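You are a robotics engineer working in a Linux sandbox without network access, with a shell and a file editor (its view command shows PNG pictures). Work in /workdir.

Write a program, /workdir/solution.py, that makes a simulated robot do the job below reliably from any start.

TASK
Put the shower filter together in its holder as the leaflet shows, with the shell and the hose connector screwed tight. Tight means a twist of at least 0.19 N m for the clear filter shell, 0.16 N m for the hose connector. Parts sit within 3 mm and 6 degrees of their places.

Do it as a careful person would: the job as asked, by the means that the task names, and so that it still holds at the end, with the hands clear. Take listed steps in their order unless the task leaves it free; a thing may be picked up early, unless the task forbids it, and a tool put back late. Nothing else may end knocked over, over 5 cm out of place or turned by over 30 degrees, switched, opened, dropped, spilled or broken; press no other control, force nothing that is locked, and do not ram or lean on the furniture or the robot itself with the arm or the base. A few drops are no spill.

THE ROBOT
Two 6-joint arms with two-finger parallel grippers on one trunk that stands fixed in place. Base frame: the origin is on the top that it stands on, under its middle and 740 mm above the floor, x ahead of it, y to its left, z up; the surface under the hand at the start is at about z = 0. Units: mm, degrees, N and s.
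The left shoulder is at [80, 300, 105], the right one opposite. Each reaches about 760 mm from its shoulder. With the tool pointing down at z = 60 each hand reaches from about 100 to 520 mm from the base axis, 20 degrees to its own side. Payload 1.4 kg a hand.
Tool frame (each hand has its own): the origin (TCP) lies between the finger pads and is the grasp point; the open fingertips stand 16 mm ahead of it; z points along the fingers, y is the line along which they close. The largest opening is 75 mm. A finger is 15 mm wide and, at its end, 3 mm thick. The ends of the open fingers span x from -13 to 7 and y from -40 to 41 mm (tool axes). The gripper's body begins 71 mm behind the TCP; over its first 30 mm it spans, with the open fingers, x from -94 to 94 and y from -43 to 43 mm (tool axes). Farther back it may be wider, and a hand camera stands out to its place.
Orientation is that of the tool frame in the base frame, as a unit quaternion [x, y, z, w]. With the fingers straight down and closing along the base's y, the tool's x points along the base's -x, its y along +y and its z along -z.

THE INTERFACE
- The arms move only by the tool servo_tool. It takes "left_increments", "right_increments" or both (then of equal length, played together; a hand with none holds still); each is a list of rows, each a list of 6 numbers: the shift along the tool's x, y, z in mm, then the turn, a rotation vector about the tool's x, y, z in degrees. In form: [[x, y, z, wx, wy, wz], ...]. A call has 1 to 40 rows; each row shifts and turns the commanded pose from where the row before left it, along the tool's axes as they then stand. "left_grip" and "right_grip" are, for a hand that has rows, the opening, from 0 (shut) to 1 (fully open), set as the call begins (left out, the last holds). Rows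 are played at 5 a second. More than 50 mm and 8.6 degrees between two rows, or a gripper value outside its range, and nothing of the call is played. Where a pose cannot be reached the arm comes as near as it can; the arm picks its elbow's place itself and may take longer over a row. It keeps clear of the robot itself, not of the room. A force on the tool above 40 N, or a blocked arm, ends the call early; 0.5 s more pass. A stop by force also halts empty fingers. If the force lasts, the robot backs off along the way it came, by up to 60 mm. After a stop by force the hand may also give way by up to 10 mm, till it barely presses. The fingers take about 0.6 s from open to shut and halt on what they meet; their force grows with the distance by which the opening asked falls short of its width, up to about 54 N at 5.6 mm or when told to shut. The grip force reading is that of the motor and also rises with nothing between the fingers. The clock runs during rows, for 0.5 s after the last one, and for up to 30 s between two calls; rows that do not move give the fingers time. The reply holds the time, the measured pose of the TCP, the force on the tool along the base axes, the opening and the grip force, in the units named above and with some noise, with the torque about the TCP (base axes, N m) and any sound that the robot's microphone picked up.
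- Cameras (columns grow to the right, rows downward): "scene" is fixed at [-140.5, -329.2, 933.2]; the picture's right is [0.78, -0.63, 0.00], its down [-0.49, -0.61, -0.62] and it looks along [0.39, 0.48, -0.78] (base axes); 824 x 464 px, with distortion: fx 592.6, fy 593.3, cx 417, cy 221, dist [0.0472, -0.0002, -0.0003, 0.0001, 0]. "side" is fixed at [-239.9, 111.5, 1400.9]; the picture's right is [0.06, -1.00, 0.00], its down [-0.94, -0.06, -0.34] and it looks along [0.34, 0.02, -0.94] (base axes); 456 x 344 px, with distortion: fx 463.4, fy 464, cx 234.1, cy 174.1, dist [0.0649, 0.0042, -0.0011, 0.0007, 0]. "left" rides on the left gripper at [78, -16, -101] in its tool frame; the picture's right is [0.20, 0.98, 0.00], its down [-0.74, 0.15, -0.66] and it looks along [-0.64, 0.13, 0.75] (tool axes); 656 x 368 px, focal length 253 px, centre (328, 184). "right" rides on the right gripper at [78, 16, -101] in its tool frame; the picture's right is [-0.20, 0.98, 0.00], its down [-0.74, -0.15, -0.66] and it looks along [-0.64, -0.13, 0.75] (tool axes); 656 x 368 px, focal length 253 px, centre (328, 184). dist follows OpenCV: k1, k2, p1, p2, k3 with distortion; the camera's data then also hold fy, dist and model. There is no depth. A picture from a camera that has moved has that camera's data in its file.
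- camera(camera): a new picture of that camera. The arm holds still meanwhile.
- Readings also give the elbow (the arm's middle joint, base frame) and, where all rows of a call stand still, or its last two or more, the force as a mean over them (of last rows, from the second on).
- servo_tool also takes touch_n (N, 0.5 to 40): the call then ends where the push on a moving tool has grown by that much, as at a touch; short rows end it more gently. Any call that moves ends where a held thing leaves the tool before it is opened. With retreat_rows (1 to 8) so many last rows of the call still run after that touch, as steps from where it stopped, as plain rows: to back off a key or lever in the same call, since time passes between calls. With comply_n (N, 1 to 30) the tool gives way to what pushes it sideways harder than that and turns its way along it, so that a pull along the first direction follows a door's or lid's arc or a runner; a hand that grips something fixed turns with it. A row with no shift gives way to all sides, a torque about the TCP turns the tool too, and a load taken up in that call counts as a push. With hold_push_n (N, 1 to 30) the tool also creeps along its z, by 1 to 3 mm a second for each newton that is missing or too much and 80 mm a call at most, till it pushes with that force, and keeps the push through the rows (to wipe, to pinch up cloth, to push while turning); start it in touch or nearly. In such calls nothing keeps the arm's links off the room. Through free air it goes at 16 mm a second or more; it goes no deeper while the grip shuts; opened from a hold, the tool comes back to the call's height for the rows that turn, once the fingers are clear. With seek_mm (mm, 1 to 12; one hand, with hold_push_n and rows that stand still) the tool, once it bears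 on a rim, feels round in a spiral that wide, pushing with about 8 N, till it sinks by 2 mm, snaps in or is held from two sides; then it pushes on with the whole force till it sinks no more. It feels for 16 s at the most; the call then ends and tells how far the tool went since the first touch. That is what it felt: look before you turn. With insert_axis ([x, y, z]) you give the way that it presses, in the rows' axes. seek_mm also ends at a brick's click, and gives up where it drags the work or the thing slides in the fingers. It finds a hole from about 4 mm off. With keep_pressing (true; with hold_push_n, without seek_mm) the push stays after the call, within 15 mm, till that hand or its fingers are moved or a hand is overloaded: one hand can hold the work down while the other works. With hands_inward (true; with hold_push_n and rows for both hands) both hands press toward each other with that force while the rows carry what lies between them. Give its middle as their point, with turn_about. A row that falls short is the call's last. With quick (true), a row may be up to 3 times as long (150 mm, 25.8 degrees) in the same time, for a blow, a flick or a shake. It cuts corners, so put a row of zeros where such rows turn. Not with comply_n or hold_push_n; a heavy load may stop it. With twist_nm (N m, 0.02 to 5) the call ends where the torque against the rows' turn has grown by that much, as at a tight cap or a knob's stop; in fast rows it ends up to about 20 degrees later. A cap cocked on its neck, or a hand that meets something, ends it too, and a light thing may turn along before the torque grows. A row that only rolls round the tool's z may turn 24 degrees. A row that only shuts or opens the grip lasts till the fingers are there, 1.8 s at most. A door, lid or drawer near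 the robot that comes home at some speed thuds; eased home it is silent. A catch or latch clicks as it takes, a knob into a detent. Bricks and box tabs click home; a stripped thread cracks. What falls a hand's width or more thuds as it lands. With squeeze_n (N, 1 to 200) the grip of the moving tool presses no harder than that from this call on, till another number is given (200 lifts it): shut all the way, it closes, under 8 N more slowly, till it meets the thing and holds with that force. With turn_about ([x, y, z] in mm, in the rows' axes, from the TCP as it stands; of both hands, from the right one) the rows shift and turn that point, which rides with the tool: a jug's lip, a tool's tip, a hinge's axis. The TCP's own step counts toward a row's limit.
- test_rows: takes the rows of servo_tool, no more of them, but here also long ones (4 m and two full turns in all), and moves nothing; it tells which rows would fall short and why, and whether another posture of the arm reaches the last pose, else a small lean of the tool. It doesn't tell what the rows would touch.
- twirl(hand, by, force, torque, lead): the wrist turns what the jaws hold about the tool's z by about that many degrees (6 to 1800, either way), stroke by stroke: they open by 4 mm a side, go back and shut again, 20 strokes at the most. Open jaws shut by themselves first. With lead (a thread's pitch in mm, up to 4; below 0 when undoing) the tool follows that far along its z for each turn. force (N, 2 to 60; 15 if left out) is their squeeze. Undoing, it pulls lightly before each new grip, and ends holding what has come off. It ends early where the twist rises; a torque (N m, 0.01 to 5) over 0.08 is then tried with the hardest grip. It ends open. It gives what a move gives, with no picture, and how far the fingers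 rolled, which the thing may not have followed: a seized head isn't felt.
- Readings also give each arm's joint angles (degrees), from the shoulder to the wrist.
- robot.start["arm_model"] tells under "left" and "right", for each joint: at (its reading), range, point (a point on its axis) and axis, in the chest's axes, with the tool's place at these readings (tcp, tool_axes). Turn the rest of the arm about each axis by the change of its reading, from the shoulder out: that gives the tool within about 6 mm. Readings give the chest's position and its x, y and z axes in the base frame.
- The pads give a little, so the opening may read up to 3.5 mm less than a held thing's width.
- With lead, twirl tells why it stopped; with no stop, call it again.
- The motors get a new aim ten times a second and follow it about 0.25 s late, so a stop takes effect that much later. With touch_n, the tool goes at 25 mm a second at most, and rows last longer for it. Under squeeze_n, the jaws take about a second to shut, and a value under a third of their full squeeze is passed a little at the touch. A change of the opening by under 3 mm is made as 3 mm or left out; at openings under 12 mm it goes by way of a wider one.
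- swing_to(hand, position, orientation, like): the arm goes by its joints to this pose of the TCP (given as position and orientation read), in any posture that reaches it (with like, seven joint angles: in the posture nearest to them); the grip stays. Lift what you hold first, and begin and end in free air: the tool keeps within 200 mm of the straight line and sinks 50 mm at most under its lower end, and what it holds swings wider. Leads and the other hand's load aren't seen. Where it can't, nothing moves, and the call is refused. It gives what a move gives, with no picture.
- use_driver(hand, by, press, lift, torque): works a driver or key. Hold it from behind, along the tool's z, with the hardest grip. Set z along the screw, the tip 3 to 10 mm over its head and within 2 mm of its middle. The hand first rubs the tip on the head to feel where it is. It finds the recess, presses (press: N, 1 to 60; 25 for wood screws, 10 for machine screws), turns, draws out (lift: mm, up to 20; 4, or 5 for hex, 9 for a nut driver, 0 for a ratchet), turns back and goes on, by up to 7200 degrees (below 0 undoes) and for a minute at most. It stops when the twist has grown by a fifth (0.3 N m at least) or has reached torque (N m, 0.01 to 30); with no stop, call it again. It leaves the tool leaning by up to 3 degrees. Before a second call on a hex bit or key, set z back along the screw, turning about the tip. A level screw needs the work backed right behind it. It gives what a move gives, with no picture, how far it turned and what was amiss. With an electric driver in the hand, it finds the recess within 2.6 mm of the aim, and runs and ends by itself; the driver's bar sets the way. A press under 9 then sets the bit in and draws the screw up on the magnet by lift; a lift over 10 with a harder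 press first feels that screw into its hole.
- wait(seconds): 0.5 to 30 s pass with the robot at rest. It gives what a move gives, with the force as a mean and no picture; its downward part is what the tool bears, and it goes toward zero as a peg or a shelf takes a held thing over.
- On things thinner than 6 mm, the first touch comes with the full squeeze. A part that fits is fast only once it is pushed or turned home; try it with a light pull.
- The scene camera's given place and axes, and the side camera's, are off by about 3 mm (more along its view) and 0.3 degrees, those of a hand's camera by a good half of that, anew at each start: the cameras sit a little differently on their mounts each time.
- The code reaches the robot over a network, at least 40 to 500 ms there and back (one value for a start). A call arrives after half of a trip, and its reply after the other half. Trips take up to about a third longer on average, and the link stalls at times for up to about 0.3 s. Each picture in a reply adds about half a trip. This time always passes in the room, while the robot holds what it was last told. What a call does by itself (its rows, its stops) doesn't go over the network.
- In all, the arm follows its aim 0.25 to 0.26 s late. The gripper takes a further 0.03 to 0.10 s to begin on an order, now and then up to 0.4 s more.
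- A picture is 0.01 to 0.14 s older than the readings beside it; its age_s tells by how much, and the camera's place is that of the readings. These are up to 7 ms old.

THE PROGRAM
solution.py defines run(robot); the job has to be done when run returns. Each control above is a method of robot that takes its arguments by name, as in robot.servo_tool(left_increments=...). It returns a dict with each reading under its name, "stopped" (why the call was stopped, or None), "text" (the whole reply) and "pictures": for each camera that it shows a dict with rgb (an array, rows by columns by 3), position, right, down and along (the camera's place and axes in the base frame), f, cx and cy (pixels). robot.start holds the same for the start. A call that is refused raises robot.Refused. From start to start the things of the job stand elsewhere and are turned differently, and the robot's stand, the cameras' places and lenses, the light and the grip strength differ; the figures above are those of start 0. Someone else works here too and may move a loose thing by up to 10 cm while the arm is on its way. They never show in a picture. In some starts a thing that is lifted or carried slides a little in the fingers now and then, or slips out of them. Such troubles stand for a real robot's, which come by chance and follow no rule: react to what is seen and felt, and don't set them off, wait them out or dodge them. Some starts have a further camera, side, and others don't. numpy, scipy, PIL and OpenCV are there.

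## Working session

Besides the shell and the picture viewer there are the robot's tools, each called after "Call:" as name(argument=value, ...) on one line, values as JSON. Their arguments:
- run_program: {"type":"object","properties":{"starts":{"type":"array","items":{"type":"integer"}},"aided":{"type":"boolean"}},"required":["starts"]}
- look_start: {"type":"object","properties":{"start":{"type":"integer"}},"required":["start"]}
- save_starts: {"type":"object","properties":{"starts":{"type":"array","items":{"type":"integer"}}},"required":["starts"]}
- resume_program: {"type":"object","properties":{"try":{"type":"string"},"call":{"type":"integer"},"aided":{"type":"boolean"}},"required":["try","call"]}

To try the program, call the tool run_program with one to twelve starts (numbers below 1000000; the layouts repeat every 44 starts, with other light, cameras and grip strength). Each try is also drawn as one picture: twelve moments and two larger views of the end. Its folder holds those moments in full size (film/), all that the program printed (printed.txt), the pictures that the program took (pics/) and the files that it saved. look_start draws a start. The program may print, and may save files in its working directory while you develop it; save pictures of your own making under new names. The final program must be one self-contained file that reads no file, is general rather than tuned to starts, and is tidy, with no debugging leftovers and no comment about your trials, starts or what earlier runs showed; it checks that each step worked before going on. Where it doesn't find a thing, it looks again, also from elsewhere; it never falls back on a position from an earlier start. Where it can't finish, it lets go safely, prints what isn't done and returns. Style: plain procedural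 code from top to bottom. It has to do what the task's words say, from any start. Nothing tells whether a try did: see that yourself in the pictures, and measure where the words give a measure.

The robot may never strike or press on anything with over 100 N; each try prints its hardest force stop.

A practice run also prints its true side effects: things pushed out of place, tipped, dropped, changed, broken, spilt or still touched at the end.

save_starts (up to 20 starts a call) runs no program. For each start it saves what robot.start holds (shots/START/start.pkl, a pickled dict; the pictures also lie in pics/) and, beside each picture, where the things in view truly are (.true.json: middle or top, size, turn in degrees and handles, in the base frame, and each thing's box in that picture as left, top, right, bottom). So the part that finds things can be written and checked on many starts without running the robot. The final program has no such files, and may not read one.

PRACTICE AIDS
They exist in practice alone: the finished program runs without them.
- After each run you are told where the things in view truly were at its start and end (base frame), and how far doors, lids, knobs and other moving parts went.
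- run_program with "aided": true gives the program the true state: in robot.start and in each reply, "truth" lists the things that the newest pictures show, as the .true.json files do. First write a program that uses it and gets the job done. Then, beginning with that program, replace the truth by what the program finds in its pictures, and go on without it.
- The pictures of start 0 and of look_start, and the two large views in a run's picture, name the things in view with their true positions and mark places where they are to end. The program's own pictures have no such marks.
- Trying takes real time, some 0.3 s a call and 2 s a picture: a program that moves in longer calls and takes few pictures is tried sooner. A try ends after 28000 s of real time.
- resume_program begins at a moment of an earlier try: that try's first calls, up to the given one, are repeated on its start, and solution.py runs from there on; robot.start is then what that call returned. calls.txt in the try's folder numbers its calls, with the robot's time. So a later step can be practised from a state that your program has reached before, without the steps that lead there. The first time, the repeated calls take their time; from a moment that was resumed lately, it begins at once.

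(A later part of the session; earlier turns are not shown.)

```bash
cd /workdir && cat lib/a_kin.py lib/b_things.py
```

```text
"""Puts the shower filter together in its holder and screws the shell and the hose connector tight."""
from itertools import chain
from types import SimpleNamespace

import cv2
import numpy as np
from numpy.linalg import inv, norm
from scipy.optimize import least_squares
from scipy.spatial.transform import Rotation

job = SimpleNamespace()


class Trouble(Exception):
    """A step did not work."""


# ---------------------------------------------------------------- geometry of the arms

SIDE = {"left": 1.0, "right": -1.0}
UP = np.array([0.0, 0.0, 1.0])
DOWNWARD = np.diag([-1.0, 1.0, -1.0])
UPPER_ARM, FOREARM, WRIST_DROP = 264.0, np.array([245.0, 0.0, 60.0]), 74.0
WRIST_TO_TCP = np.array([44.0, 0.0, 166.3])
LOW = np.array([-148.0, -88.0, -88.0, -178.0, -88.0, -118.0])
HIGH = np.array([148.0, 118.0, 85.0, -2.0, 88.0, 118.0])
FULL_OPENING = 75.0


def turn(axis, degrees):
    """Rotation matrices about the axis 0, 1 or 2."""
    angle = np.radians(np.asarray(degrees, float))
    i, j = (axis + 1) % 3, (axis + 2) % 3
    m = np.zeros(angle.shape + (3, 3))
    m[..., axis, axis] = 1.0
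    m[..., i, i] = m[..., j, j] = np.cos(angle)
    m[..., j, i] = np.sin(angle)
    m[..., i, j] = -np.sin(angle)
    return m


def frame(place=(0, 0, 0), axes=np.eye(3)):
    place, axes = np.asarray(place, float), np.asarray(axes, float)
    m = np.zeros(np.broadcast_shapes(place.shape[:-1], axes.shape[:-2]) + (4, 4))
    m[..., :3, :3], m[..., :3, 3], m[..., 3, 3] = axes, place, 1.0
    return m


def spin(degrees):
    return frame(axes=turn(2, degrees))


def rise(height):
    return frame(np.multiply.outer(height, UP))


def nudge(x):
    """The pose of a shift (mm) and a rotation vector (degrees)."""
    return frame(x[..., :3], Rotation.from_rotvec(x[..., 3:6], degrees=True).as_matrix())


def nudge_of(pose):
    return np.concatenate([pose[..., :3, 3], Rotation.from_matrix(pose[..., :3, :3]).as_rotvec(degrees=True)], -1)


def apply(pose, points):
    return points @ np.swapaxes(pose[..., :3, :3], -1, -2) + pose[..., None, :3, 3]


def foot(hand):
    return np.array([60.0, 300.0 * SIDE[hand], 105.0])


def arm_points(hand, q):
    """Shoulder, elbow, the wrist's pose and the tool's pose for one or many sets of joint angles."""
    q = np.asarray(q, float)
    swing = turn(2, q[..., 0])
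    shoulder = foot(hand) + 20.0 * swing[..., 0]
    elbow = shoulder + UPPER_ARM * (swing @ turn(1, q[..., 1]))[..., 2]
    wrist = elbow + swing @ turn(1, q[..., 1] + q[..., 2]) @ FOREARM
    pitch = swing @ turn(1, q[..., 1] + q[..., 2] + q[..., 3])
    axes = pitch @ turn(0, q[..., 4]) @ turn(2, q[..., 5]) @ DOWNWARD
    return shoulder, elbow, frame(wrist, pitch), frame(wrist - WRIST_DROP * pitch[..., 2] + axes @ WRIST_TO_TCP, axes)


def tool_pose(hand, q):
    return arm_points(hand, q)[3]


def joints_for(hand, pose):
    """Joint angles for tool poses; nan where the arm is too short."""
    axes = pose[..., :3, :3]
    centre = pose[..., :3, 3] - axes @ WRIST_TO_TCP - foot(hand)
    swing = np.degrees(np.arctan2(centre[..., 1], centre[..., 0]))
    m = turn(2, -swing) @ axes @ DOWNWARD
    pitch = np.arctan2(m[..., 0, 2], m[..., 2, 2])
    lean = np.degrees(np.arcsin(np.clip(-m[..., 1, 2], -1, 1)))
    roll = np.degrees(np.arctan2(m[..., 1, 0], m[..., 1, 1]))
    out = np.hypot(centre[..., 0], centre[..., 1]) - 20.0 + WRIST_DROP * np.sin(pitch)
    up = centre[..., 2] + WRIST_DROP * np.cos(pitch)
    fore = norm(FOREARM)
    cosine = (out ** 2 + up ** 2 - UPPER_ARM ** 2 - fore ** 2) / (2 * UPPER_ARM * fore)
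    bend = np.arccos(np.where(np.abs(cosine) < 0.96, cosine, np.nan))
    shoulder = np.degrees(np.arctan2(out, up) - np.arctan2(fore * np.sin(bend), UPPER_ARM + fore * np.cos(bend)))
    elbow = np.degrees(bend - np.arctan2(FOREARM[0], FOREARM[2]))
    return np.stack([swing, shoulder, elbow, np.degrees(pitch) - shoulder - elbow, lean, roll], -1)


def levers(hand, q):
    """How strongly the arm's weight bears on each joint."""
    shoulder, elbow, wrist, tool = arm_points(hand, q)
    swing, joint = turn(2, q[..., 0]), wrist[..., :3, 3]
    weight = tool[..., :3, 3] + tool[..., :3, :3] @ [-35.0, 0.0, -100.0]
    out, across = swing[..., 0], swing[..., 1]
    return np.stack([0 * q[..., 0], ((joint - shoulder) * out).sum(-1) / 300, ((joint - elbow) * out).sum(-1) / 300,
                     ((weight - joint) * out).sum(-1) / 100, ((weight - joint) * across).sum(-1) / 100,
                     tool[..., 2, 1]], -1)


# What an arm's readings get wrong: joint offsets, sag, play and the camera's seat, with their likely spread.
USUAL_ERRORS = np.array([[0, 0, 0, 0, 0, 0], [0, 0.2, -0.2, 0.7, -0.1, 0],
                         [-0.15, -0.1, -0.04, -0.04, -0.03, -0.1], [0, 0, 0, 0, 0, 0]])
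ERROR_SPREAD = np.array([[1.0, 1.0, 1.2, 2.5, 2.5, 3.0], [0.01, 0.4, 0.4, 0.3, 0.4, 0.3],
                         [0.05, 0.1, 0.05, 0.05, 0.04, 0.08], [1.5, 1.5, 2.5, 0.2, 0.2, 0.2]])


def joint_error(hand, q, heading, errors=None):
    """True minus read joint angles."""
    offset, sag, play, _ = job.arms[hand].errors if errors is None else errors
    return offset + sag * levers(hand, q) + play * heading


def true_joints(hand):
    arm = job.arms[hand]
    return arm.q + joint_error(hand, arm.q, arm.heading)


def true_tool(hand):
    return tool_pose(hand, true_joints(hand))


def joint_room(hand, q):
    """Degrees left to the nearest joint stop; negative beyond it."""
    read = q - job.arms[hand].errors[0]
    return np.nan_to_num(np.minimum(read - LOW, HIGH - read).min(-1), nan=-99.0)


def read_pose(reply, hand):
    return frame(reply[hand + "_position"], Rotation.from_quat(reply[hand + "_orientation"]).as_matrix())


def read_joints(reply, hand):
    """The joint angles that agree best with the rounded joint and pose readings."""
    a, side = reply[hand + "_joint angles"], SIDE[hand]
    q = np.array([-side * a[0], a[1], a[3] - 90, a[4] - 90, side * (a[5] - 90), side * a[6]])
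    here, scale = inv(tool_pose(hand, q)), np.array([0.1, 0.1, 0.1, 0.05, 0.05, 0.05])
    slopes = nudge_of(here @ tool_pose(hand, q + 0.03 * np.eye(6))) / scale
    return q + 0.03 * np.linalg.solve(slopes @ slopes.T + np.eye(6), slopes @ (nudge_of(here @ read_pose(reply, hand)) / scale))


# ---------------------------------------------------------------- the things of the job

def shape(solids, rings, walls, leans=(), **more):
    """A turned thing along its z: solids (r, z0, z1), rings (z, r, points, tone) and walls (r, z0, z1, points, tone).

    The tone is 1 where the inner side of an edge is the brighter one, -1 where it is the darker one, else 0.
    """
    return SimpleNamespace(solids=solids, rings=rings, walls=walls, leans=leans, radius=max(s[0] for s in solids),
                           height=max(s[2] for s in solids), **more)


PLATE = np.array([49.8, 64.75, 10.0])
LEAFLET = np.array([96.5, 210.0, 265.0])
SHAPES = {
    "holder": shape([(35.5, 10, 28), (29.2, 28, 47.7), (25.3, 47.7, 60)],
                    [(10, 35.5, 24, -1), (28, 35.5, 32, 1), (47.7, 29.2, 32, 1), (60, 25.3, 48, 1), (60, 22.1, 48, -1)],
                    [(35.5, 10, 28, 3, -1), (29.2, 28, 47.7, 4, 0), (25.3, 47.7, 60, 3, 0)]),
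    "strainer": shape([(21, 0, 5), (6.2, 5, 28)],
                      [(0, 21, 32, 0), (5, 21, 40, 0), (5, 17.8, 32, 0), (28, 5.8, 20, 1)], [(6.1, 5, 28, 8, 0)],
                      hold=19.0, width=12.5, seat=50.0, gates=[(60.0, "holder", 0.6)], squeeze=25, leans=(25, 50)),
    "core": shape([(12.8, 0, 75)], [(0.2, 12.7, 32, -1), (74.8, 12.7, 32, 0), (75, 7, 20, -1)], [(12.7, 0, 75, 20, -1)],
                  hold=50.0, width=26.0, seat=55.0, gates=[(78.0, "strainer", 0.6)], squeeze=25),
    "sleeve": shape([(20.5, 0, 75)], [(0, 20.5, 40, 0), (75, 20.5, 40, 1), (75, 14.2, 28, -1)], [(20.5, 0, 75, 20, 0)],
                    hold=48.0, width=41.0, seat=55.0, gates=[(130.0, "core", 0.9), (60.0, "holder", 1.3)], squeeze=20),
    "shell": shape([(28.6, 0, 50), (29.6, 50, 84), (28.5, 84, 89), (9.8, 89, 101)],
                   [(0, 28.5, 56, 0), (84, 28.5, 48, 0), (89, 28.5, 48, 0), (101, 9.8, 24, 0)],
                   [(28.6, 0, 48, 14, 1), (29.5, 52, 84, 10, 1), (9.8, 89, 101, 4, 0)],
                   hold=58.0, width=59.0, seat=50.0, gates=[(130.0, "sleeve", 1.5), (60.0, "holder", 0.7)], squeeze=35,
                   pitch=3.0, thread=9.0, running=25, tight=0.5),
    "connector": shape([(14.7, 0, 17.3), (12.7, 17.3, 19.6), (9.9, 19.6, 34.8), (8.6, 34.8, 36)],
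                       [(0, 14.7, 20, 0), (17.3, 14.8, 36, 1), (19.6, 12.7, 28, -1), (34.8, 9.8, 28, 1), (36, 6.3, 40, -1)],
                       [(15, 0, 16, 5, 0), (10, 22, 34.6, 5, 0)],
                       hold=14.5, width=30.0, seat=139.0, gates=[(151.0, "shell", 0.6)], squeeze=30,
                       leans=(22,), pitch=1.8, thread=10.0, running=35, tight=0.42),
}
PARTS = ["strainer", "core", "sleeve", "shell", "connector"]
SCREWED = PARTS[3:]


# ---------------------------------------------------------------- keeping clear

FINGER_BALLS = np.array([(-11, 1.5, 14, 2), (5, 1.5, 14, 2), (-23, 3, 0, 4), (6, 2.5, 0, 3), (-41, 6, -20, 7),
                         (-18, 5, -20, 6), (5, 4, -20, 5), (-58, 8, -40, 10), (-30, 9, -40, 10), (2, 8, -40, 9),
                         (-76, 11, -62, 14), (-52, 12, -61, 14), (-27, 12, -60, 14), (-2, 13, -60, 14)], float)
PALM_BALLS = np.array([(x, y, -83, 14) for x in (-80, -55, -30, -5) for y in (-38, -13, 13, 38)]
                      + [(-44, 0, -118, 33), (-44, 0, -160, 35), (15, 0, -122, 9), (45, 0, -112, 12)], float)
WRIST_BALLS = np.array([(58, 0, -74, 41), (52, 0, -20, 40), (0, 0, 0, 44)], float)
MAST_BALLS = np.array([(0, 0, 10, 52), (0, 0, 60, 40)] + [(-0.3 * z, 0, 60 + z, 27) for z in range(30, 580, 30)]
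                      + [(-120, 0, 670, 60), (-130, 0, 770, 58)], float)


def arm_balls(hand, q, opening, load=None):
    """Balls that cover the hand, the forearm and a load (name, pose in the tool): their middles and radii."""
    _, elbow, wrist, tool = arm_points(hand, q)
    finger = FINGER_BALLS + [0, opening / 2, 0, 0]
    balls = [finger, finger * [1, -1, 1, 1], PALM_BALLS, [(79, -16 * SIDE[hand], -101, 18)]]
    if load:
        for r, z0, z1 in SHAPES[load[0]].solids:
            rim = apply(load[1] @ spin(np.arange(0, 360, 45)), np.outer(np.linspace(z0, z1, 3), UP) + [r - 1, 0, 0])
            balls.append(np.c_[rim.reshape(-1, 3), np.ones(24)])
    balls = np.vstack(balls)
    forearm = elbow[..., None, :] + np.linspace(0, 0.8, 5)[:, None] * (wrist[..., :3, 3] - elbow)[..., None, :]
    return (np.concatenate([apply(tool, balls[:, :3]), apply(wrist, WRIST_BALLS[:, :3]), forearm], -2),
            np.r_[balls[:, 3], WRIST_BALLS[:, 3], 52, 42, 40, 40, 40])


def stand_balls(hand):
    """Balls that cover an arm's foot and upper arm."""
    shoulder, elbow, _, _ = arm_points(hand, true_joints(hand))
    balls = [(*foot(hand)[:2], z, 48) for z in (30, 70)]
    return np.array(balls + [(*p, 44) for p in np.linspace(shoulder, elbow, 7)])


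def distance_to(name, pose, points):
    p = (points - pose[:3, 3]) @ pose[:3, :3]
    out, z = np.hypot(p[..., 0], p[..., 1]), p[..., 2]
    if name == "leaflet":
        face = (-p[..., 0] - LEAFLET[0] + 0.506 * z) / np.hypot(1, 0.506)
        sides = [(face, p[..., 0] - LEAFLET[0], np.abs(p[..., 1]) - LEAFLET[1], z - LEAFLET[2])]
    else:
        sides = [(out - r, z0 - z, z - z1) for r, z0, z1 in SHAPES[name].solids]
    if name == "holder":
        sides.append((np.abs(p[..., 0]) - PLATE[0], np.abs(p[..., 1]) - PLATE[1], z - PLATE[2] - 2))
    return np.min([norm(np.maximum(s, 0), axis=0) + np.minimum(np.max(s, 0), 0) for s in sides], 0)


def berth(name):
    """The extra room that a thing gets: the leaflet and the open stack in the holder topple easily."""
    return 12.0 if name == "leaflet" or name in job.seated[1:] and "shell" not in job.seated else 0.0


def clearance(hand, q, opening, load=None, close=()):
    """The least distance of the arm from the table, the things and the rest of the robot.

    It may come close to what is named in close; with "fingertips" there, these may wedge in beside anything.
    """
    middles, radii = arm_balls(hand, np.nan_to_num(q), opening, load)
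    gaps = middles[..., 2] + (6.0 if "table" in close else 0.0)
    wedge = np.zeros(len(radii))
    wedge[[*range(7), *range(len(FINGER_BALLS), len(FINGER_BALLS) + 7)]] = 22.0 * ("fingertips" in close)
    for name, pose in job.things.items():
        allowed = 8.0 if name in close else wedge * (name not in job.seated) - berth(name)
        gaps = np.minimum(gaps, distance_to(name, pose, middles) + allowed)
    other = other_hand(hand)
    robot = np.vstack([MAST_BALLS[:14], stand_balls(other), stand_balls(hand)[:2] - [0, 0, 0, 8],
                       np.column_stack(arm_balls(other, true_joints(other), FULL_OPENING))[::-1][:25]])
    squares = (middles ** 2).sum(-1)[..., None] + (robot[:, :3] ** 2).sum(1) - 2 * middles @ robot[:, :3].T
    gaps = np.minimum(gaps, (np.sqrt(np.abs(squares)) - robot[:, 3] - 5).min(-1))
    gaps = np.minimum(gaps, norm(np.maximum(np.abs(np.abs(middles - [60, 0, 0]) - [0, 300, 0]) - [22, 98, 46], 0), axis=-1) - 16)
    shoulder, elbow, _, _ = arm_points(hand, np.nan_to_num(q))
    for share in (0, 0.2, 0.4, 0.6):
        own = norm(middles[..., :-5, :] - (shoulder + share * (elbow - shoulder))[..., None, :], axis=-1) - 50
        gaps[..., :-5] = np.minimum(gaps[..., :-5], own)
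    gaps = (gaps - radii).min(-1)
    for barred in job.arms[hand].barred:
        gaps = np.minimum(gaps, norm(np.nan_to_num(q - barred) * [1, 1, 1, 0.6, 0.6, 0.2], axis=-1) - 3)
    return gaps


def other_hand(hand):
    return "left" if hand == "right" else "right"
```

```bash
cd /workdir && cat lib/c_motion.py
```

```text
# ---------------------------------------------------------------- moving

# How far the command has to lead each joint against its friction, rising and falling.
USUAL_DRAG = np.array([[0.42, 0.9, 0.75, 0.95, 0.8, 0.8], [-0.42, -0.9, -1.25, -0.95, -0.8, -0.8]])
PAD_MIDDLE = np.array([-3.0, 0.0, 8.0])
LIFTED = np.array([0.0, 5.0, -10.0, -15.0, 0.0, 0.0])
RAISED = np.array([0.0, -22.0, -8.0, -12.0, 0.0, 0.0])


def take_readings(reply):
    job.reply = reply
    for hand, arm in job.arms.items():
        q = read_joints(reply, hand)
        arm.heading = np.where(np.abs(q - arm.q) > 0.06, np.sign(q - arm.q), arm.heading)
        arm.q, arm.opening = q, reply[hand + "_grip_width"]


def stay(hand):
    """Makes the arm's present pose the commanded one."""
    arm = job.arms[hand]
    arm.aim = arm.q
    try:
        take_readings(job.robot.swing_to(hand=hand, position=job.reply[hand + "_position"], like=job.reply[hand + "_joint angles"],
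                                         orientation=job.reply[hand + "_orientation"]))
    except job.robot.Refused:
        arm.aim = arm.q + np.where(arm.heading > 0, *USUAL_DRAG)


def command(hand, aims, opening=None, **options):
    """Plays commanded joint angles, a row each. Returns why the robot stopped early, or None."""
    arm = job.arms[hand]
    rows = []
    for a, b in zip([arm.aim, *aims], aims):
        for count in range(2, 200):
            poses = tool_pose(hand, np.linspace(a, b, count))
            steps = nudge_of(inv(poses[:-1]) @ poses[1:])
            if norm(steps[:, :3], axis=1).max() < 48 and norm(steps[:, 3:], axis=1).max() < 8.3:
                break
        rows += steps.tolist()
    if opening is not None:
        options[hand + "_grip"] = float(np.clip(opening / FULL_OPENING, 0, 1))
    for first in range(0, len(rows), 40):
        take_readings(job.robot.servo_tool(**{hand + "_increments": rows[first:first + 40]}, **options))
        stopped = job.reply["stopped"]
        if stopped:
            arm.aim = arm.q
            if arm.load or "left the tool" not in stopped:
                return stopped
            return command(hand, aims[norm(aims - arm.q, axis=1).argmin():], None, **options)
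        if "out of reach" in job.reply["text"]:
            arm.barred.append(true_joints(hand))
            stay(hand)
            return "the %s arm does not get any farther" % hand
    arm.aim = aims[-1]
    return None


def follow(hand, path, free=True, rest=3, **options):
    """Leads the arm through true joint angles. In free air it also learns the joints' friction."""
    arm = job.arms[hand]
    at, heading, aims = arm.q, arm.heading, []
    for q in path:
        step = q - at - joint_error(hand, q, heading)
        if aims and np.abs(step).max() < 0.04:
            aims.append(aims[-1])
            continue
        moving = np.abs(step) > 0.04
        heading = np.where(moving, np.sign(step), heading)
        at = np.where(moving, q - joint_error(hand, q, heading), at)
        aims.append(at + np.where(moving, np.where(heading > 0, *arm.drag), arm.drag.mean(0)))
    aims = np.clip(aims + aims[-1:] * rest, LOW + 0.8, HIGH - 0.8)
    stopped = command(hand, aims, **options)
    if free and not stopped:
        for way, sign in enumerate((1, -1)):
            lead = np.clip(arm.aim - arm.q, USUAL_DRAG[way] - 1.5, USUAL_DRAG[way] + 1.5)
            arm.drag[way] += 0.6 * (moving & (heading == sign)) * (lead - arm.drag[way])
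    return stopped


def go(hand, path, **options):
    """Follows a path that has to be free."""
    stopped = follow(hand, path, **options)
    if stopped:
        raise Trouble(stopped)


def slopes_at(hand, point):
    """How a point that rides with the tool moves for each degree of each joint."""
    q = true_joints(hand)
    places = apply(tool_pose(hand, q + 0.01 * np.eye(7, 6)), point[None])[:, 0]
    return (places[:6] - places[6]).T / 0.01


def aside(hand, point, place):
    """The way from a point that rides with the tool to a place, and its slopes: z counts along the shoulder's sweep."""
    slopes, shear = slopes_at(hand, point), np.eye(3)
    shear[:2, 2] = -slopes[:2, 1] / slopes[2, 1]
    return shear @ (place - apply(true_tool(hand), point[None])[0]), shear @ slopes


def trim(hand, point, place, within, deep=1.5):
    """Brings a point that rides with the tool to a place: sideways by the wrist, up and down by the shoulder.

    A joint that is to move only a little takes a run-up, for from rest it would stick or jump.
    """
    limit = norm(aside(hand, point, place)[0][:2]) + 5
    for _ in range(8):
        error, slopes = aside(hand, point, place)
        if norm(error[:2]) < within and abs(error[2]) < deep or norm(error[:2]) > limit:
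            break
        step = np.zeros(6)
        step[3:5] = np.linalg.lstsq(np.vstack([slopes[:2, 3:5], 0.2 * np.eye(2)]), np.r_[error[:2], 0, 0], rcond=None)[0]
        step = np.where(np.abs(step) * norm(slopes[:2], axis=0) < 0.5 * within, 0, step.clip(-2.5, 2.5))
        left = error[2] - slopes[2] @ step
        step[1] = np.clip(left / slopes[2, 1], -2.5, 2.5) if abs(left) > 0.9 * deep else 0
        run_up = np.where(np.abs(step) < 0.6, -0.7 * np.sign(step), 0)
        run_up[1] = min(step[1], 0) - 0.6 if step[1] and step[1] < 0.6 else 0
        go(hand, true_joints(hand) + ([run_up] * 3 + [step] if run_up.any() else [step]))


def settle(hand, goal, within):
    """Corrects the arm till its pads are that many mm from where the goal puts them."""
    if np.abs(goal - true_joints(hand)).max() > 0.5:
        go(hand, [goal])
    trim(hand, PAD_MIDDLE, apply(tool_pose(hand, goal), PAD_MIDDLE[None])[0], within)


def joint_line(hand, corners, pace=1.0):
    """Joint angles in short steps from the first corner through the others."""
    path = []
    for a, b in zip(corners[:-1], corners[1:]):
        places = tool_pose(hand, np.linspace(a, b, 9))[:, :3, 3]
        steps = max(norm(np.diff(places, axis=0), axis=1).max() * 8 / 28, np.abs(b - a).max() / 7,
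                    (abs(b[0] - a[0]) + abs((b - a)[1:4].sum()) + np.abs(b - a)[4:].sum()) / 7.5) / pace
        path.extend(np.linspace(a, b, int(steps) + 2)[1:])


def straight_line(hand, pose, step):
    start = true_tool(hand)
    change = nudge_of(inv(start) @ pose)
    steps = int(max(norm(change[:3]) / step, norm(change[3:]) / 5)) + 1
    path = joints_for(hand, start @ nudge(np.outer(np.arange(1, steps + 1) / steps, change)))
    if joint_room(hand, path).min() < -1:
        raise Trouble("the arm does not reach along its way")
    return path


def glide(hand, pose, step=10.0, within=None, **options):
    """Moves the tool in a straight line."""
    path = straight_line(hand, pose, step)
    go(hand, path, **options)
    if within:
        settle(hand, path[-1], within)


def detours(hand, q):
    """Postures over the given one by which the arm can leave it or come to it."""
    raised = RAISED + [q[0], 0, 0, 0, 0.5 * q[4], q[5]]
    above = joints_for(hand, rise(45.0) @ tool_pose(hand, q))
    lift = [above] if joint_room(hand, above) > 2 else []
    return [[], lift, [q + 0.3 * (raised - q)], lift + [q + 0.6 * (raised - q)], lift + [raised],
            lift + [raised, RAISED + [q[0], 0, 0, 0, 0, 0]]]


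def travel(hand, goal, opening=None, within=None):
    """Moves the arm to true joint angles by the shortest way that keeps clear of everything."""
    arm, start = job.arms[hand], true_joints(hand)
    paths = [joint_line(hand, [start, *leave, *come[::-1], goal], 0.6 if arm.load else 1.0)
             for leave in detours(hand, start) for come in detours(hand, goal)]
    best, least = None, np.inf
    for path in sorted(paths, key=len):
        fine = np.vstack([np.linspace(a, b, 2, endpoint=False) for a, b in zip([start, *path], path)] + [goal])
        gaps = clearance(hand, fine, max(arm.opening, opening or 0), arm.load)
        places = tool_pose(hand, fine)[:, :3, 3]
        gone = np.r_[0, norm(np.diff(places, axis=0), axis=1).cumsum()]
        wanted = np.minimum(25.0, np.minimum(gaps[0] + 0.15 * gone, gaps[-1] + 0.15 * (gone[-1] - gone)) - 3)
        lack = max((wanted - gaps).max(), 0) + 10 * max(min(gaps[0], gaps[-1], 5) - gaps.min() - 3, 0)
        away = [norm(places[:, :2] - places[end, :2], axis=1) + places[end, 2] - 12 for end in (0, -1)]
        lack += 0.1 * max((np.minimum(np.minimum(*away), 160 if arm.load else 130) - places[:, 2]).max(), 0)
        if lack < least:
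            best, least = path, lack
        if lack == 0:
            break
    if least > 45:
        raise Trouble("no free way for the %s arm" % hand)
    go(hand, best, opening=opening)
    if within:
        settle(hand, goal, within)


def parked(hand):
    return RAISED + [45 * SIDE[hand], 0, 0, 0, 0, 0]


def park(hand):
    if np.abs(true_joints(hand) - parked(hand)).max() > 8:
        travel(hand, parked(hand))


def set_grip(hand, opening, squeeze=200, rows=4):
    """Works the fingers while the arm rests."""
    arm = job.arms[hand]
    command(hand, np.tile(arm.q + arm.drag.mean(0), (rows, 1)), opening, squeeze_n=squeeze)
    return arm.opening
```

```bash
cd /workdir && cat lib/d_vision.py
```

```text
# ---------------------------------------------------------------- fitting outlines to pictures

FINGER_CORNERS = np.array([(x, y, z) for z, front, back, thick in ((16, 7, -13, 3), (-19, 10, -24, 8), (-60, 11, -70, 25),
                                                                  (-70, 11, -88, 26))
                           for x in (front, back) for y in (0, thick)], float)


def picture_pose(picture):
    axes = np.array([picture["right"], picture["down"], picture["along"]]).T
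    return frame(picture["position"], Rotation.from_matrix(axes).as_matrix())


def make_view(picture, camera):
    """A picture made ready for fitting: no distortion, its gradients, and which pixels the fingers leave free."""
    rgb = np.ascontiguousarray(picture["rgb"], np.uint8)
    lens = np.array([[picture["f"], 0, picture["cx"] - 0.5], [0, picture.get("fy", picture["f"]), picture["cy"] - 0.5],
                     [0, 0, 1]])
    free = np.ones(rgb.shape[:2], np.uint8)
    if picture.get("dist") is not None:
        rgb, free = (cv2.undistort(image, lens, np.asarray(picture["dist"], float)) for image in (rgb, free))
    colours = cv2.cvtColor(rgb, cv2.COLOR_RGB2YCrCb).astype(np.float32)
    soft = cv2.GaussianBlur(np.dstack([110 * np.log(colours[..., 0] + 40), 1.5 * colours[..., 1:]]), (0, 0), 0.7)
    view = SimpleNamespace(camera=camera, rgb=rgb, lens=lens, free=free, pose=job.shift @ picture_pose(picture), slack=10.0,
                           gx=cv2.Sobel(soft, -1, 1, 0, scale=0.125), gy=cv2.Sobel(soft, -1, 0, 1, scale=0.125))
    if camera in SIDE:
        arm = job.arms[camera]
        view.q, view.heading = joints_for(camera, picture_pose(picture) @ inv(arm.mount)), arm.heading
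        view.slack = 9.0 if len(arm.sightings) > 1 else 40.0
        fingers = np.zeros_like(free)
        fingers[283:] = 1
        for sign in (1, -1):
            corners = (FINGER_CORNERS + [0, arm.opening / 2, 0]) * [1, sign, 1]
            uv = pixels(view, apply(inv(arm.mount @ nudge(arm.errors[3])), corners)).round().astype(np.int32)
            for first in (0, 4, 8):
                cv2.fillConvexPoly(fingers, cv2.convexHull(uv[first:first + 8]), 1)
        view.free = 1 - cv2.dilate(fingers, np.ones((9, 9), np.uint8))
        view.pose = camera_pose(camera, view.q, view.heading)
    return view


def look(camera):
    return make_view(job.robot.camera(camera=camera)["pictures"][camera], camera)


def camera_pose(hand, q, heading, errors=None):
    """Where a hand's camera truly is at the joint angles read."""
    arm = job.arms[hand]
    errors = arm.errors if errors is None else errors
    return tool_pose(hand, q + joint_error(hand, q, heading, errors)) @ arm.mount @ nudge(errors[3])


def pixels(view, points):
    """Pixels of points given in the camera's axes."""
    return points[..., :2] / np.maximum(points[..., 2:], 1.0) * np.diag(view.lens)[:2] + view.lens[:2, 2]


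def usable(view, points):
    """Which points (in the camera's axes) fall on free pixels."""
    uv = pixels(view, points).round().astype(int)
    height, width = view.free.shape
    inside = (points[..., 2] > 20) & (uv > 2).all(-1) & (uv < [width - 3, height - 3]).all(-1)
    return inside & (view.free[uv[..., 1].clip(0, height - 1), uv[..., 0].clip(0, width - 1)] > 0)


def hidden(points, eye, solids, grown):
    """Which points lie behind upright cylinders, grown by so much, as seen from the eye."""
    d = eye - points
    a = np.maximum((d[:, :2] ** 2).sum(1), 1e-9)
    b = (points[:, :2] * d[:, :2]).sum(1) / a
    c = (points[:, :2] ** 2).sum(1)
    dz = np.where(np.abs(d[:, 2]) < 1e-6, 1e-6, d[:, 2])
    hit = np.zeros(len(points), bool)
    for r, z0, z1 in solids:
        half = np.sqrt(np.maximum(b * b - (c - (r + grown) ** 2) / a, 0))
        t0, t1 = (z0 - grown - points[:, 2]) / dz, (z1 + grown - points[:, 2]) / dz
        enter = np.maximum(np.maximum(-b - half, np.minimum(t0, t1)), 0)
        hit |= enter < np.minimum(np.minimum(half - b, np.maximum(t0, t1)), 1)
    return hit


def outline(name, eye):
    """Points on a thing's edges as seen from the eye: rows of place, tangent, outward direction and tone."""
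    rows = []

    def line(a, b, out, count, tone):
        places = a + np.outer((np.arange(count) + 0.5) / count, b - a)
        rows.append(np.c_[places, np.tile(np.r_[(b - a) / norm(b - a), out, tone], (count, 1))])

    def ring(middle, r, count, tone):
        axes = turn(2, np.arange(count) * 360 / count)
        rows.append(np.c_[middle + r * axes[..., 0], axes[..., 1], axes[..., 0], np.full(count, tone)])

    for z, r, count, tone in SHAPES[name].rings:
        ring(z * UP, r, count, tone)
    for r, z0, z1, count, tone in SHAPES[name].walls:
        spread = np.arccos(min(r / max(np.hypot(*eye[:2]), 1e-6), 1.0))
        for out in turn(2, np.degrees(np.arctan2(eye[1], eye[0]) + np.array([spread, -spread])))[..., 0]:
            line(r * out + z0 * UP, r * out + z1 * UP, out, count, tone)
    if name == "holder":
        for side, axes in enumerate(turn(2, [0, 90, 180, 270])):
            out, half = axes[:, 0], PLATE[side % 2]
            along, top = axes[:, 1] * (PLATE[1 - side % 2] - 4), out * (half - 0.3) + (PLATE[2] - 0.3) * UP
            ring(np.sign(out + axes[:, 1]).round() * [38, 53, 0] + 12 * UP, 4.1, 10, 1)
            if out @ eye > half:
                line(out * half - along, out * half + along, out, 16, -1)
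            else:
                line(top - along, top + along, out, 32, -1)
            if out @ eye > half + 0.3 * eye[2]:
                line(top - along, top + along, out, 16, 1)
    rows = np.vstack(rows)
    return rows[~hidden(rows[:, :3], eye, SHAPES[name].solids, -0.25)]


def traced(view, name, pose, others):
    """The visible edge points of a thing at a pose: places on it, pixels, normals in the picture and tones."""
    seen = inv(view.pose) @ pose
    rows = outline(name, inv(seen)[:3, 3])
    keep = usable(view, apply(seen, rows[:, :3]))
    for other, where in others.items():
        if other != name and other in SHAPES:
            to_other = inv(where)
            keep &= ~hidden(apply(to_other @ pose, rows[:, :3]), (to_other @ view.pose)[:3, 3], SHAPES[other].solids, 0.7)
    rows = rows[keep]
    uv, ahead, outside = (pixels(view, apply(seen, rows[:, :3] + 0.2 * step)) for step in (0, rows[:, 3:6], rows[:, 6:9]))
    normals = (ahead - uv)[:, ::-1] * [-1, 1] / np.maximum(norm(ahead - uv, axis=1, keepdims=True), 1e-9)
    normals *= np.where(((outside - uv) * normals).sum(1, keepdims=True) < 0, -1, 1)
    return rows[:, :3], uv, normals, rows[:, 9]


def nearest_edges(view, uv, normals, tones, reach):
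    """For each point, how far along its normal the fitting edge lies, and how clear that edge is (0 to 1)."""
    offsets = np.arange(-np.ceil(reach * 2) - 1, np.ceil(reach * 2) + 2) * 0.5
    tangents = normals[:, ::-1] * [1, -1]
    gx = gy = 0
    for side in (-1.0, 0.0, 1.0):
        at = (uv[:, None] + offsets[:, None] * normals[:, None] + side * tangents[:, None]).astype(np.float32)
        gx = gx + cv2.remap(view.gx, at, None, cv2.INTER_CUBIC) / 3
        gy = gy + cv2.remap(view.gy, at, None, cv2.INTER_CUBIC) / 3
    across, along = (gx * v[:, None, :1] + gy * v[:, None, 1:] for v in (normals, tangents))
    across[..., 0] *= across[..., 0] * tones[:, None] <= 0
    strength = np.sqrt(np.maximum((across ** 2).sum(-1) - 1.5 * (along ** 2).sum(-1), 0))
    mid = strength[:, 1:-1]
    merit = ((mid >= strength[:, :-2]) & (mid > strength[:, 2:])) * mid / (mid + 6.0)
    merit *= np.exp(-0.5 * (offsets[1:-1] / (0.7 * reach)) ** 2)
    k = merit.argmax(1) + 1
    a, b, c = (strength[np.arange(len(uv)), k + d] for d in (-1, 0, 1))
    shift = offsets[k] + 0.25 * np.clip((a - c) / np.minimum(a - 2 * b + c, -1e-6), -1, 1)
    return shift, (merit.max(1) > 0) * b / (b + 6.0)


def edge_maps(view):
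    """For twelve directions, how clear an edge lies at or next to each pixel."""
    if not hasattr(view, "maps"):
        xx, xy, yy = ((a * b).sum(-1) for a, b in ((view.gx, view.gx), (view.gx, view.gy), (view.gy, view.gy)))
        view.maps = []
        for angle in np.arange(12) * np.pi / 6:
            edge = np.sqrt(np.maximum((xx - yy) * np.cos(angle) + 2 * xy * np.sin(angle) - 0.6 * (xx + yy), 0) / 0.4)
            edge = cv2.dilate((edge / (edge + 8)).astype(np.float32), np.ones((3, 3), np.uint8))
            view.maps.append(np.where(view.free, cv2.GaussianBlur(edge, (0, 0), 1.0), np.float32(0.15)))
    return view.maps


def search(view, name, poses, reach, others, keep=4):
    """Slides the outlines of these poses over the picture and gives the best matches, swung about the camera."""
    maps = np.pad(edge_maps(view), ((0, 0), (reach, reach), (reach, reach)), constant_values=0.15)
    found = []
    for pose in poses:
        _, uv, normals, _ = traced(view, name, pose, others)
        if len(uv) < 15:
            continue
        ways = np.round(np.arctan2(normals[:, 1], normals[:, 0]) / np.pi * 12).astype(int) % 12
        total = sum(maps[way, v:v + 2 * reach + 1, u:u + 2 * reach + 1] for (u, v), way in zip(uv.round().astype(int), ways))
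        for _ in range(2):
            _, score, _, at = cv2.minMaxLoc(total)
            cv2.circle(total, at, 3, 0, -1)
            a, b = (inv(view.lens) @ np.append(uv.mean(0) + shift, 1) for shift in (0, np.array(at) - reach))
            swing = nudge(np.r_[0, 0, 0, np.degrees(np.cross(a, b) / norm(a) / norm(b))])
            found.append((score / len(uv), view.pose @ swing @ inv(view.pose) @ pose))
    return [pose for _, pose in sorted(found, key=lambda f: -f[0])[:keep]]


def refine(view, name, pose, expected, spread, others, reaches=(4, 3, 2, 2, 1.5, 1.5)):
    """Fits a thing's pose to the edges. It is held near the expected pose by the spread (mm, degrees; its own axes)."""
    fit = SimpleNamespace(pose=pose, support=0.0, points=0, information=np.zeros((6, 6)))
    prior = np.diag(np.asarray(spread, float) ** -2)
    for reach in reaches:
        places, uv, normals, tones = traced(view, name, fit.pose, others)
        if len(uv) < 15:
            fit.support = 0.0
            break
        shift, weight = nearest_edges(view, uv, normals, tones, reach)
        weight = weight / (1 + (shift / (0.4 * reach)) ** 2) ** 2
        moved = pixels(view, apply(inv(view.pose) @ fit.pose @ nudge(0.01 * np.eye(6)), places))
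        slopes = ((moved - uv) * normals).sum(-1) / 0.01
        fit.information, fit.support, fit.points = (slopes * weight) @ slopes.T, weight.mean(), len(uv)
        pull = (slopes * weight) @ shift - prior @ nudge_of(inv(expected) @ fit.pose)
        fit.pose = fit.pose @ nudge(np.linalg.solve(fit.information + prior, pull))
    return fit


def in_view():
    """All things with their poses, those in the hands included."""
    return dict(job.things, **{arm.load[0]: true_tool(hand) @ arm.load[1] for hand, arm in job.arms.items() if arm.load})


def locate(view, name, expected, spread, reach, trials=None, others=None):
    """The best fit of a thing within so many pixels of its expected pose or of the trial poses."""
    others = in_view() if others is None else others
    starts = [expected] + search(view, name, [expected] if trials is None else trials, reach, others)
    return max((refine(view, name, start, expected, spread, others) for start in starts), key=lambda fit: fit.support)


# ---------------------------------------------------------------- learning the arms' errors from the holder

def calibrate():
    """Fits both arms' errors and the holder's place to all sightings of the holder."""
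    def unpack(x):
        errors = USUAL_ERRORS + ERROR_SPREAD * x[3:].reshape(2, 4, 6)
        return job.holder_guess @ frame([*(job.holder_doubt * x[:2]), 0], turn(2, 5 * x[2])), dict(zip(SIDE, errors))

    def misfit(x):
        holder, errors = unpack(x)
        parts = [x]
        for hand, (q, heading, seen, weight) in sightings.items():
            slip = nudge_of(inv(camera_pose(hand, q, heading, errors[hand]) @ seen) @ holder)
            slip = (weight @ slip[..., None])[..., 0]
            parts.append((slip / (1 + (slip ** 2).sum(1, keepdims=True) / 12) ** 0.35).ravel())
        return np.concatenate(parts)

    sightings = {hand: [np.array(column) for column in zip(*arm.sightings)]
                 for hand, arm in job.arms.items() if arm.sightings}
    job.unknowns = least_squares(misfit, job.unknowns, method="lm", xtol=1e-4, ftol=1e-4).x
    job.things["holder"], errors = unpack(job.unknowns)
    for hand, arm in job.arms.items():
        arm.errors = errors[hand]


def sight_holder(view):
    """Measures the holder in a hand's picture and improves the calibration with it."""
    arm, holder = job.arms[view.camera], job.things["holder"]
    if len(arm.sightings) < 2:
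        ray = (inv(view.pose) @ holder)[:3, 3]
        trials = [view.pose @ nudge(np.r_[ray * scale, ray / norm(ray) * angle]) @ inv(view.pose) @ holder
                  for scale in (-0.06, 0, 0.06) for angle in (-10, -5, 0, 5, 10)]
        fit = locate(view, "holder", holder, [30, 30, 30, 5, 5, 5], 55, trials)
    else:
        fit = locate(view, "holder", holder, [6, 6, 6, 1.5, 1.5, 1.5], 12)
    if fit.support < 0.27 or fit.points < 60:
        return False
    noise = inv(fit.information + 1e-4 * np.eye(6)) + np.diag([0.35, 0.35, 0.5, 0.15, 0.15, 0.12]) ** 2
    arm.sightings.append((view.q, view.heading, inv(view.pose) @ fit.pose, np.linalg.cholesky(inv(noise)).T))
    calibrate()
    view.pose = camera_pose(view.camera, view.q, view.heading)
    return True


def viewpoint(hand, target, distance, roll=None, gap=30.0):
    """Joint angles from which a hand's camera sees the target past the open fingers, as steeply as may be."""
    arm = job.arms[hand]
    swing = np.degrees(np.arctan2(*(target - foot(hand))[1::-1]))
    rolls = np.arange(-90, 91, 30) if roll is None else roll + np.array([-15, 0, 15])
    pitch, lean, rolls, far, low = (g.ravel() for g in np.meshgrid(np.arange(-50, 21, 10), np.arange(-30, 31, 15), rolls,
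                                                                   [1.0, 1.2, 1.45], [-0.42, -0.2]))
    axes = turn(2, swing) @ turn(1, pitch) @ turn(0, lean) @ turn(2, rolls) @ DOWNWARD
    ray = np.stack([0 * low, low, 1 + 0 * low], 1) @ arm.mount[:3, :3].T
    ray = (axes @ (ray / norm(ray, axis=1, keepdims=True))[..., None])[..., 0]
    q = joints_for(hand, frame(target - distance * far[:, None] * ray - axes @ arm.mount[:3, 3], axes))
    cost = 60 * np.abs(np.arccos(-ray[:, 2]) - 0.5) + 60 * (far - 1) + 0.1 * np.abs(q[:, 4])
    cost += 0.1 * np.abs(q[:, 5] - (arm.q[5] if roll is None else roll))
    order = [i for i in np.argsort(cost) if joint_room(hand, q[i]) > 6][:200]
    for i in order:
        if clearance(hand, q[i], FULL_OPENING, arm.load) > gap:
            return q[i]
    return None


def learn_arm(hand):
    """Shows a hand the holder from several sides."""
    arm = job.arms[hand]
    park(other_hand(hand))
    for roll, distance in ((0, 260), (-75, 210), (0, 190), (75, 210), (35, 240), (-35, 240)):
        q = viewpoint(hand, job.things["holder"][:3, 3] + 30 * UP, distance, roll, 30 if arm.sightings else 50)
        if q is not None and len(arm.sightings) < 4:
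            travel(hand, q)
            sight_holder(look(hand))
    return len(arm.sightings) >= 2
```

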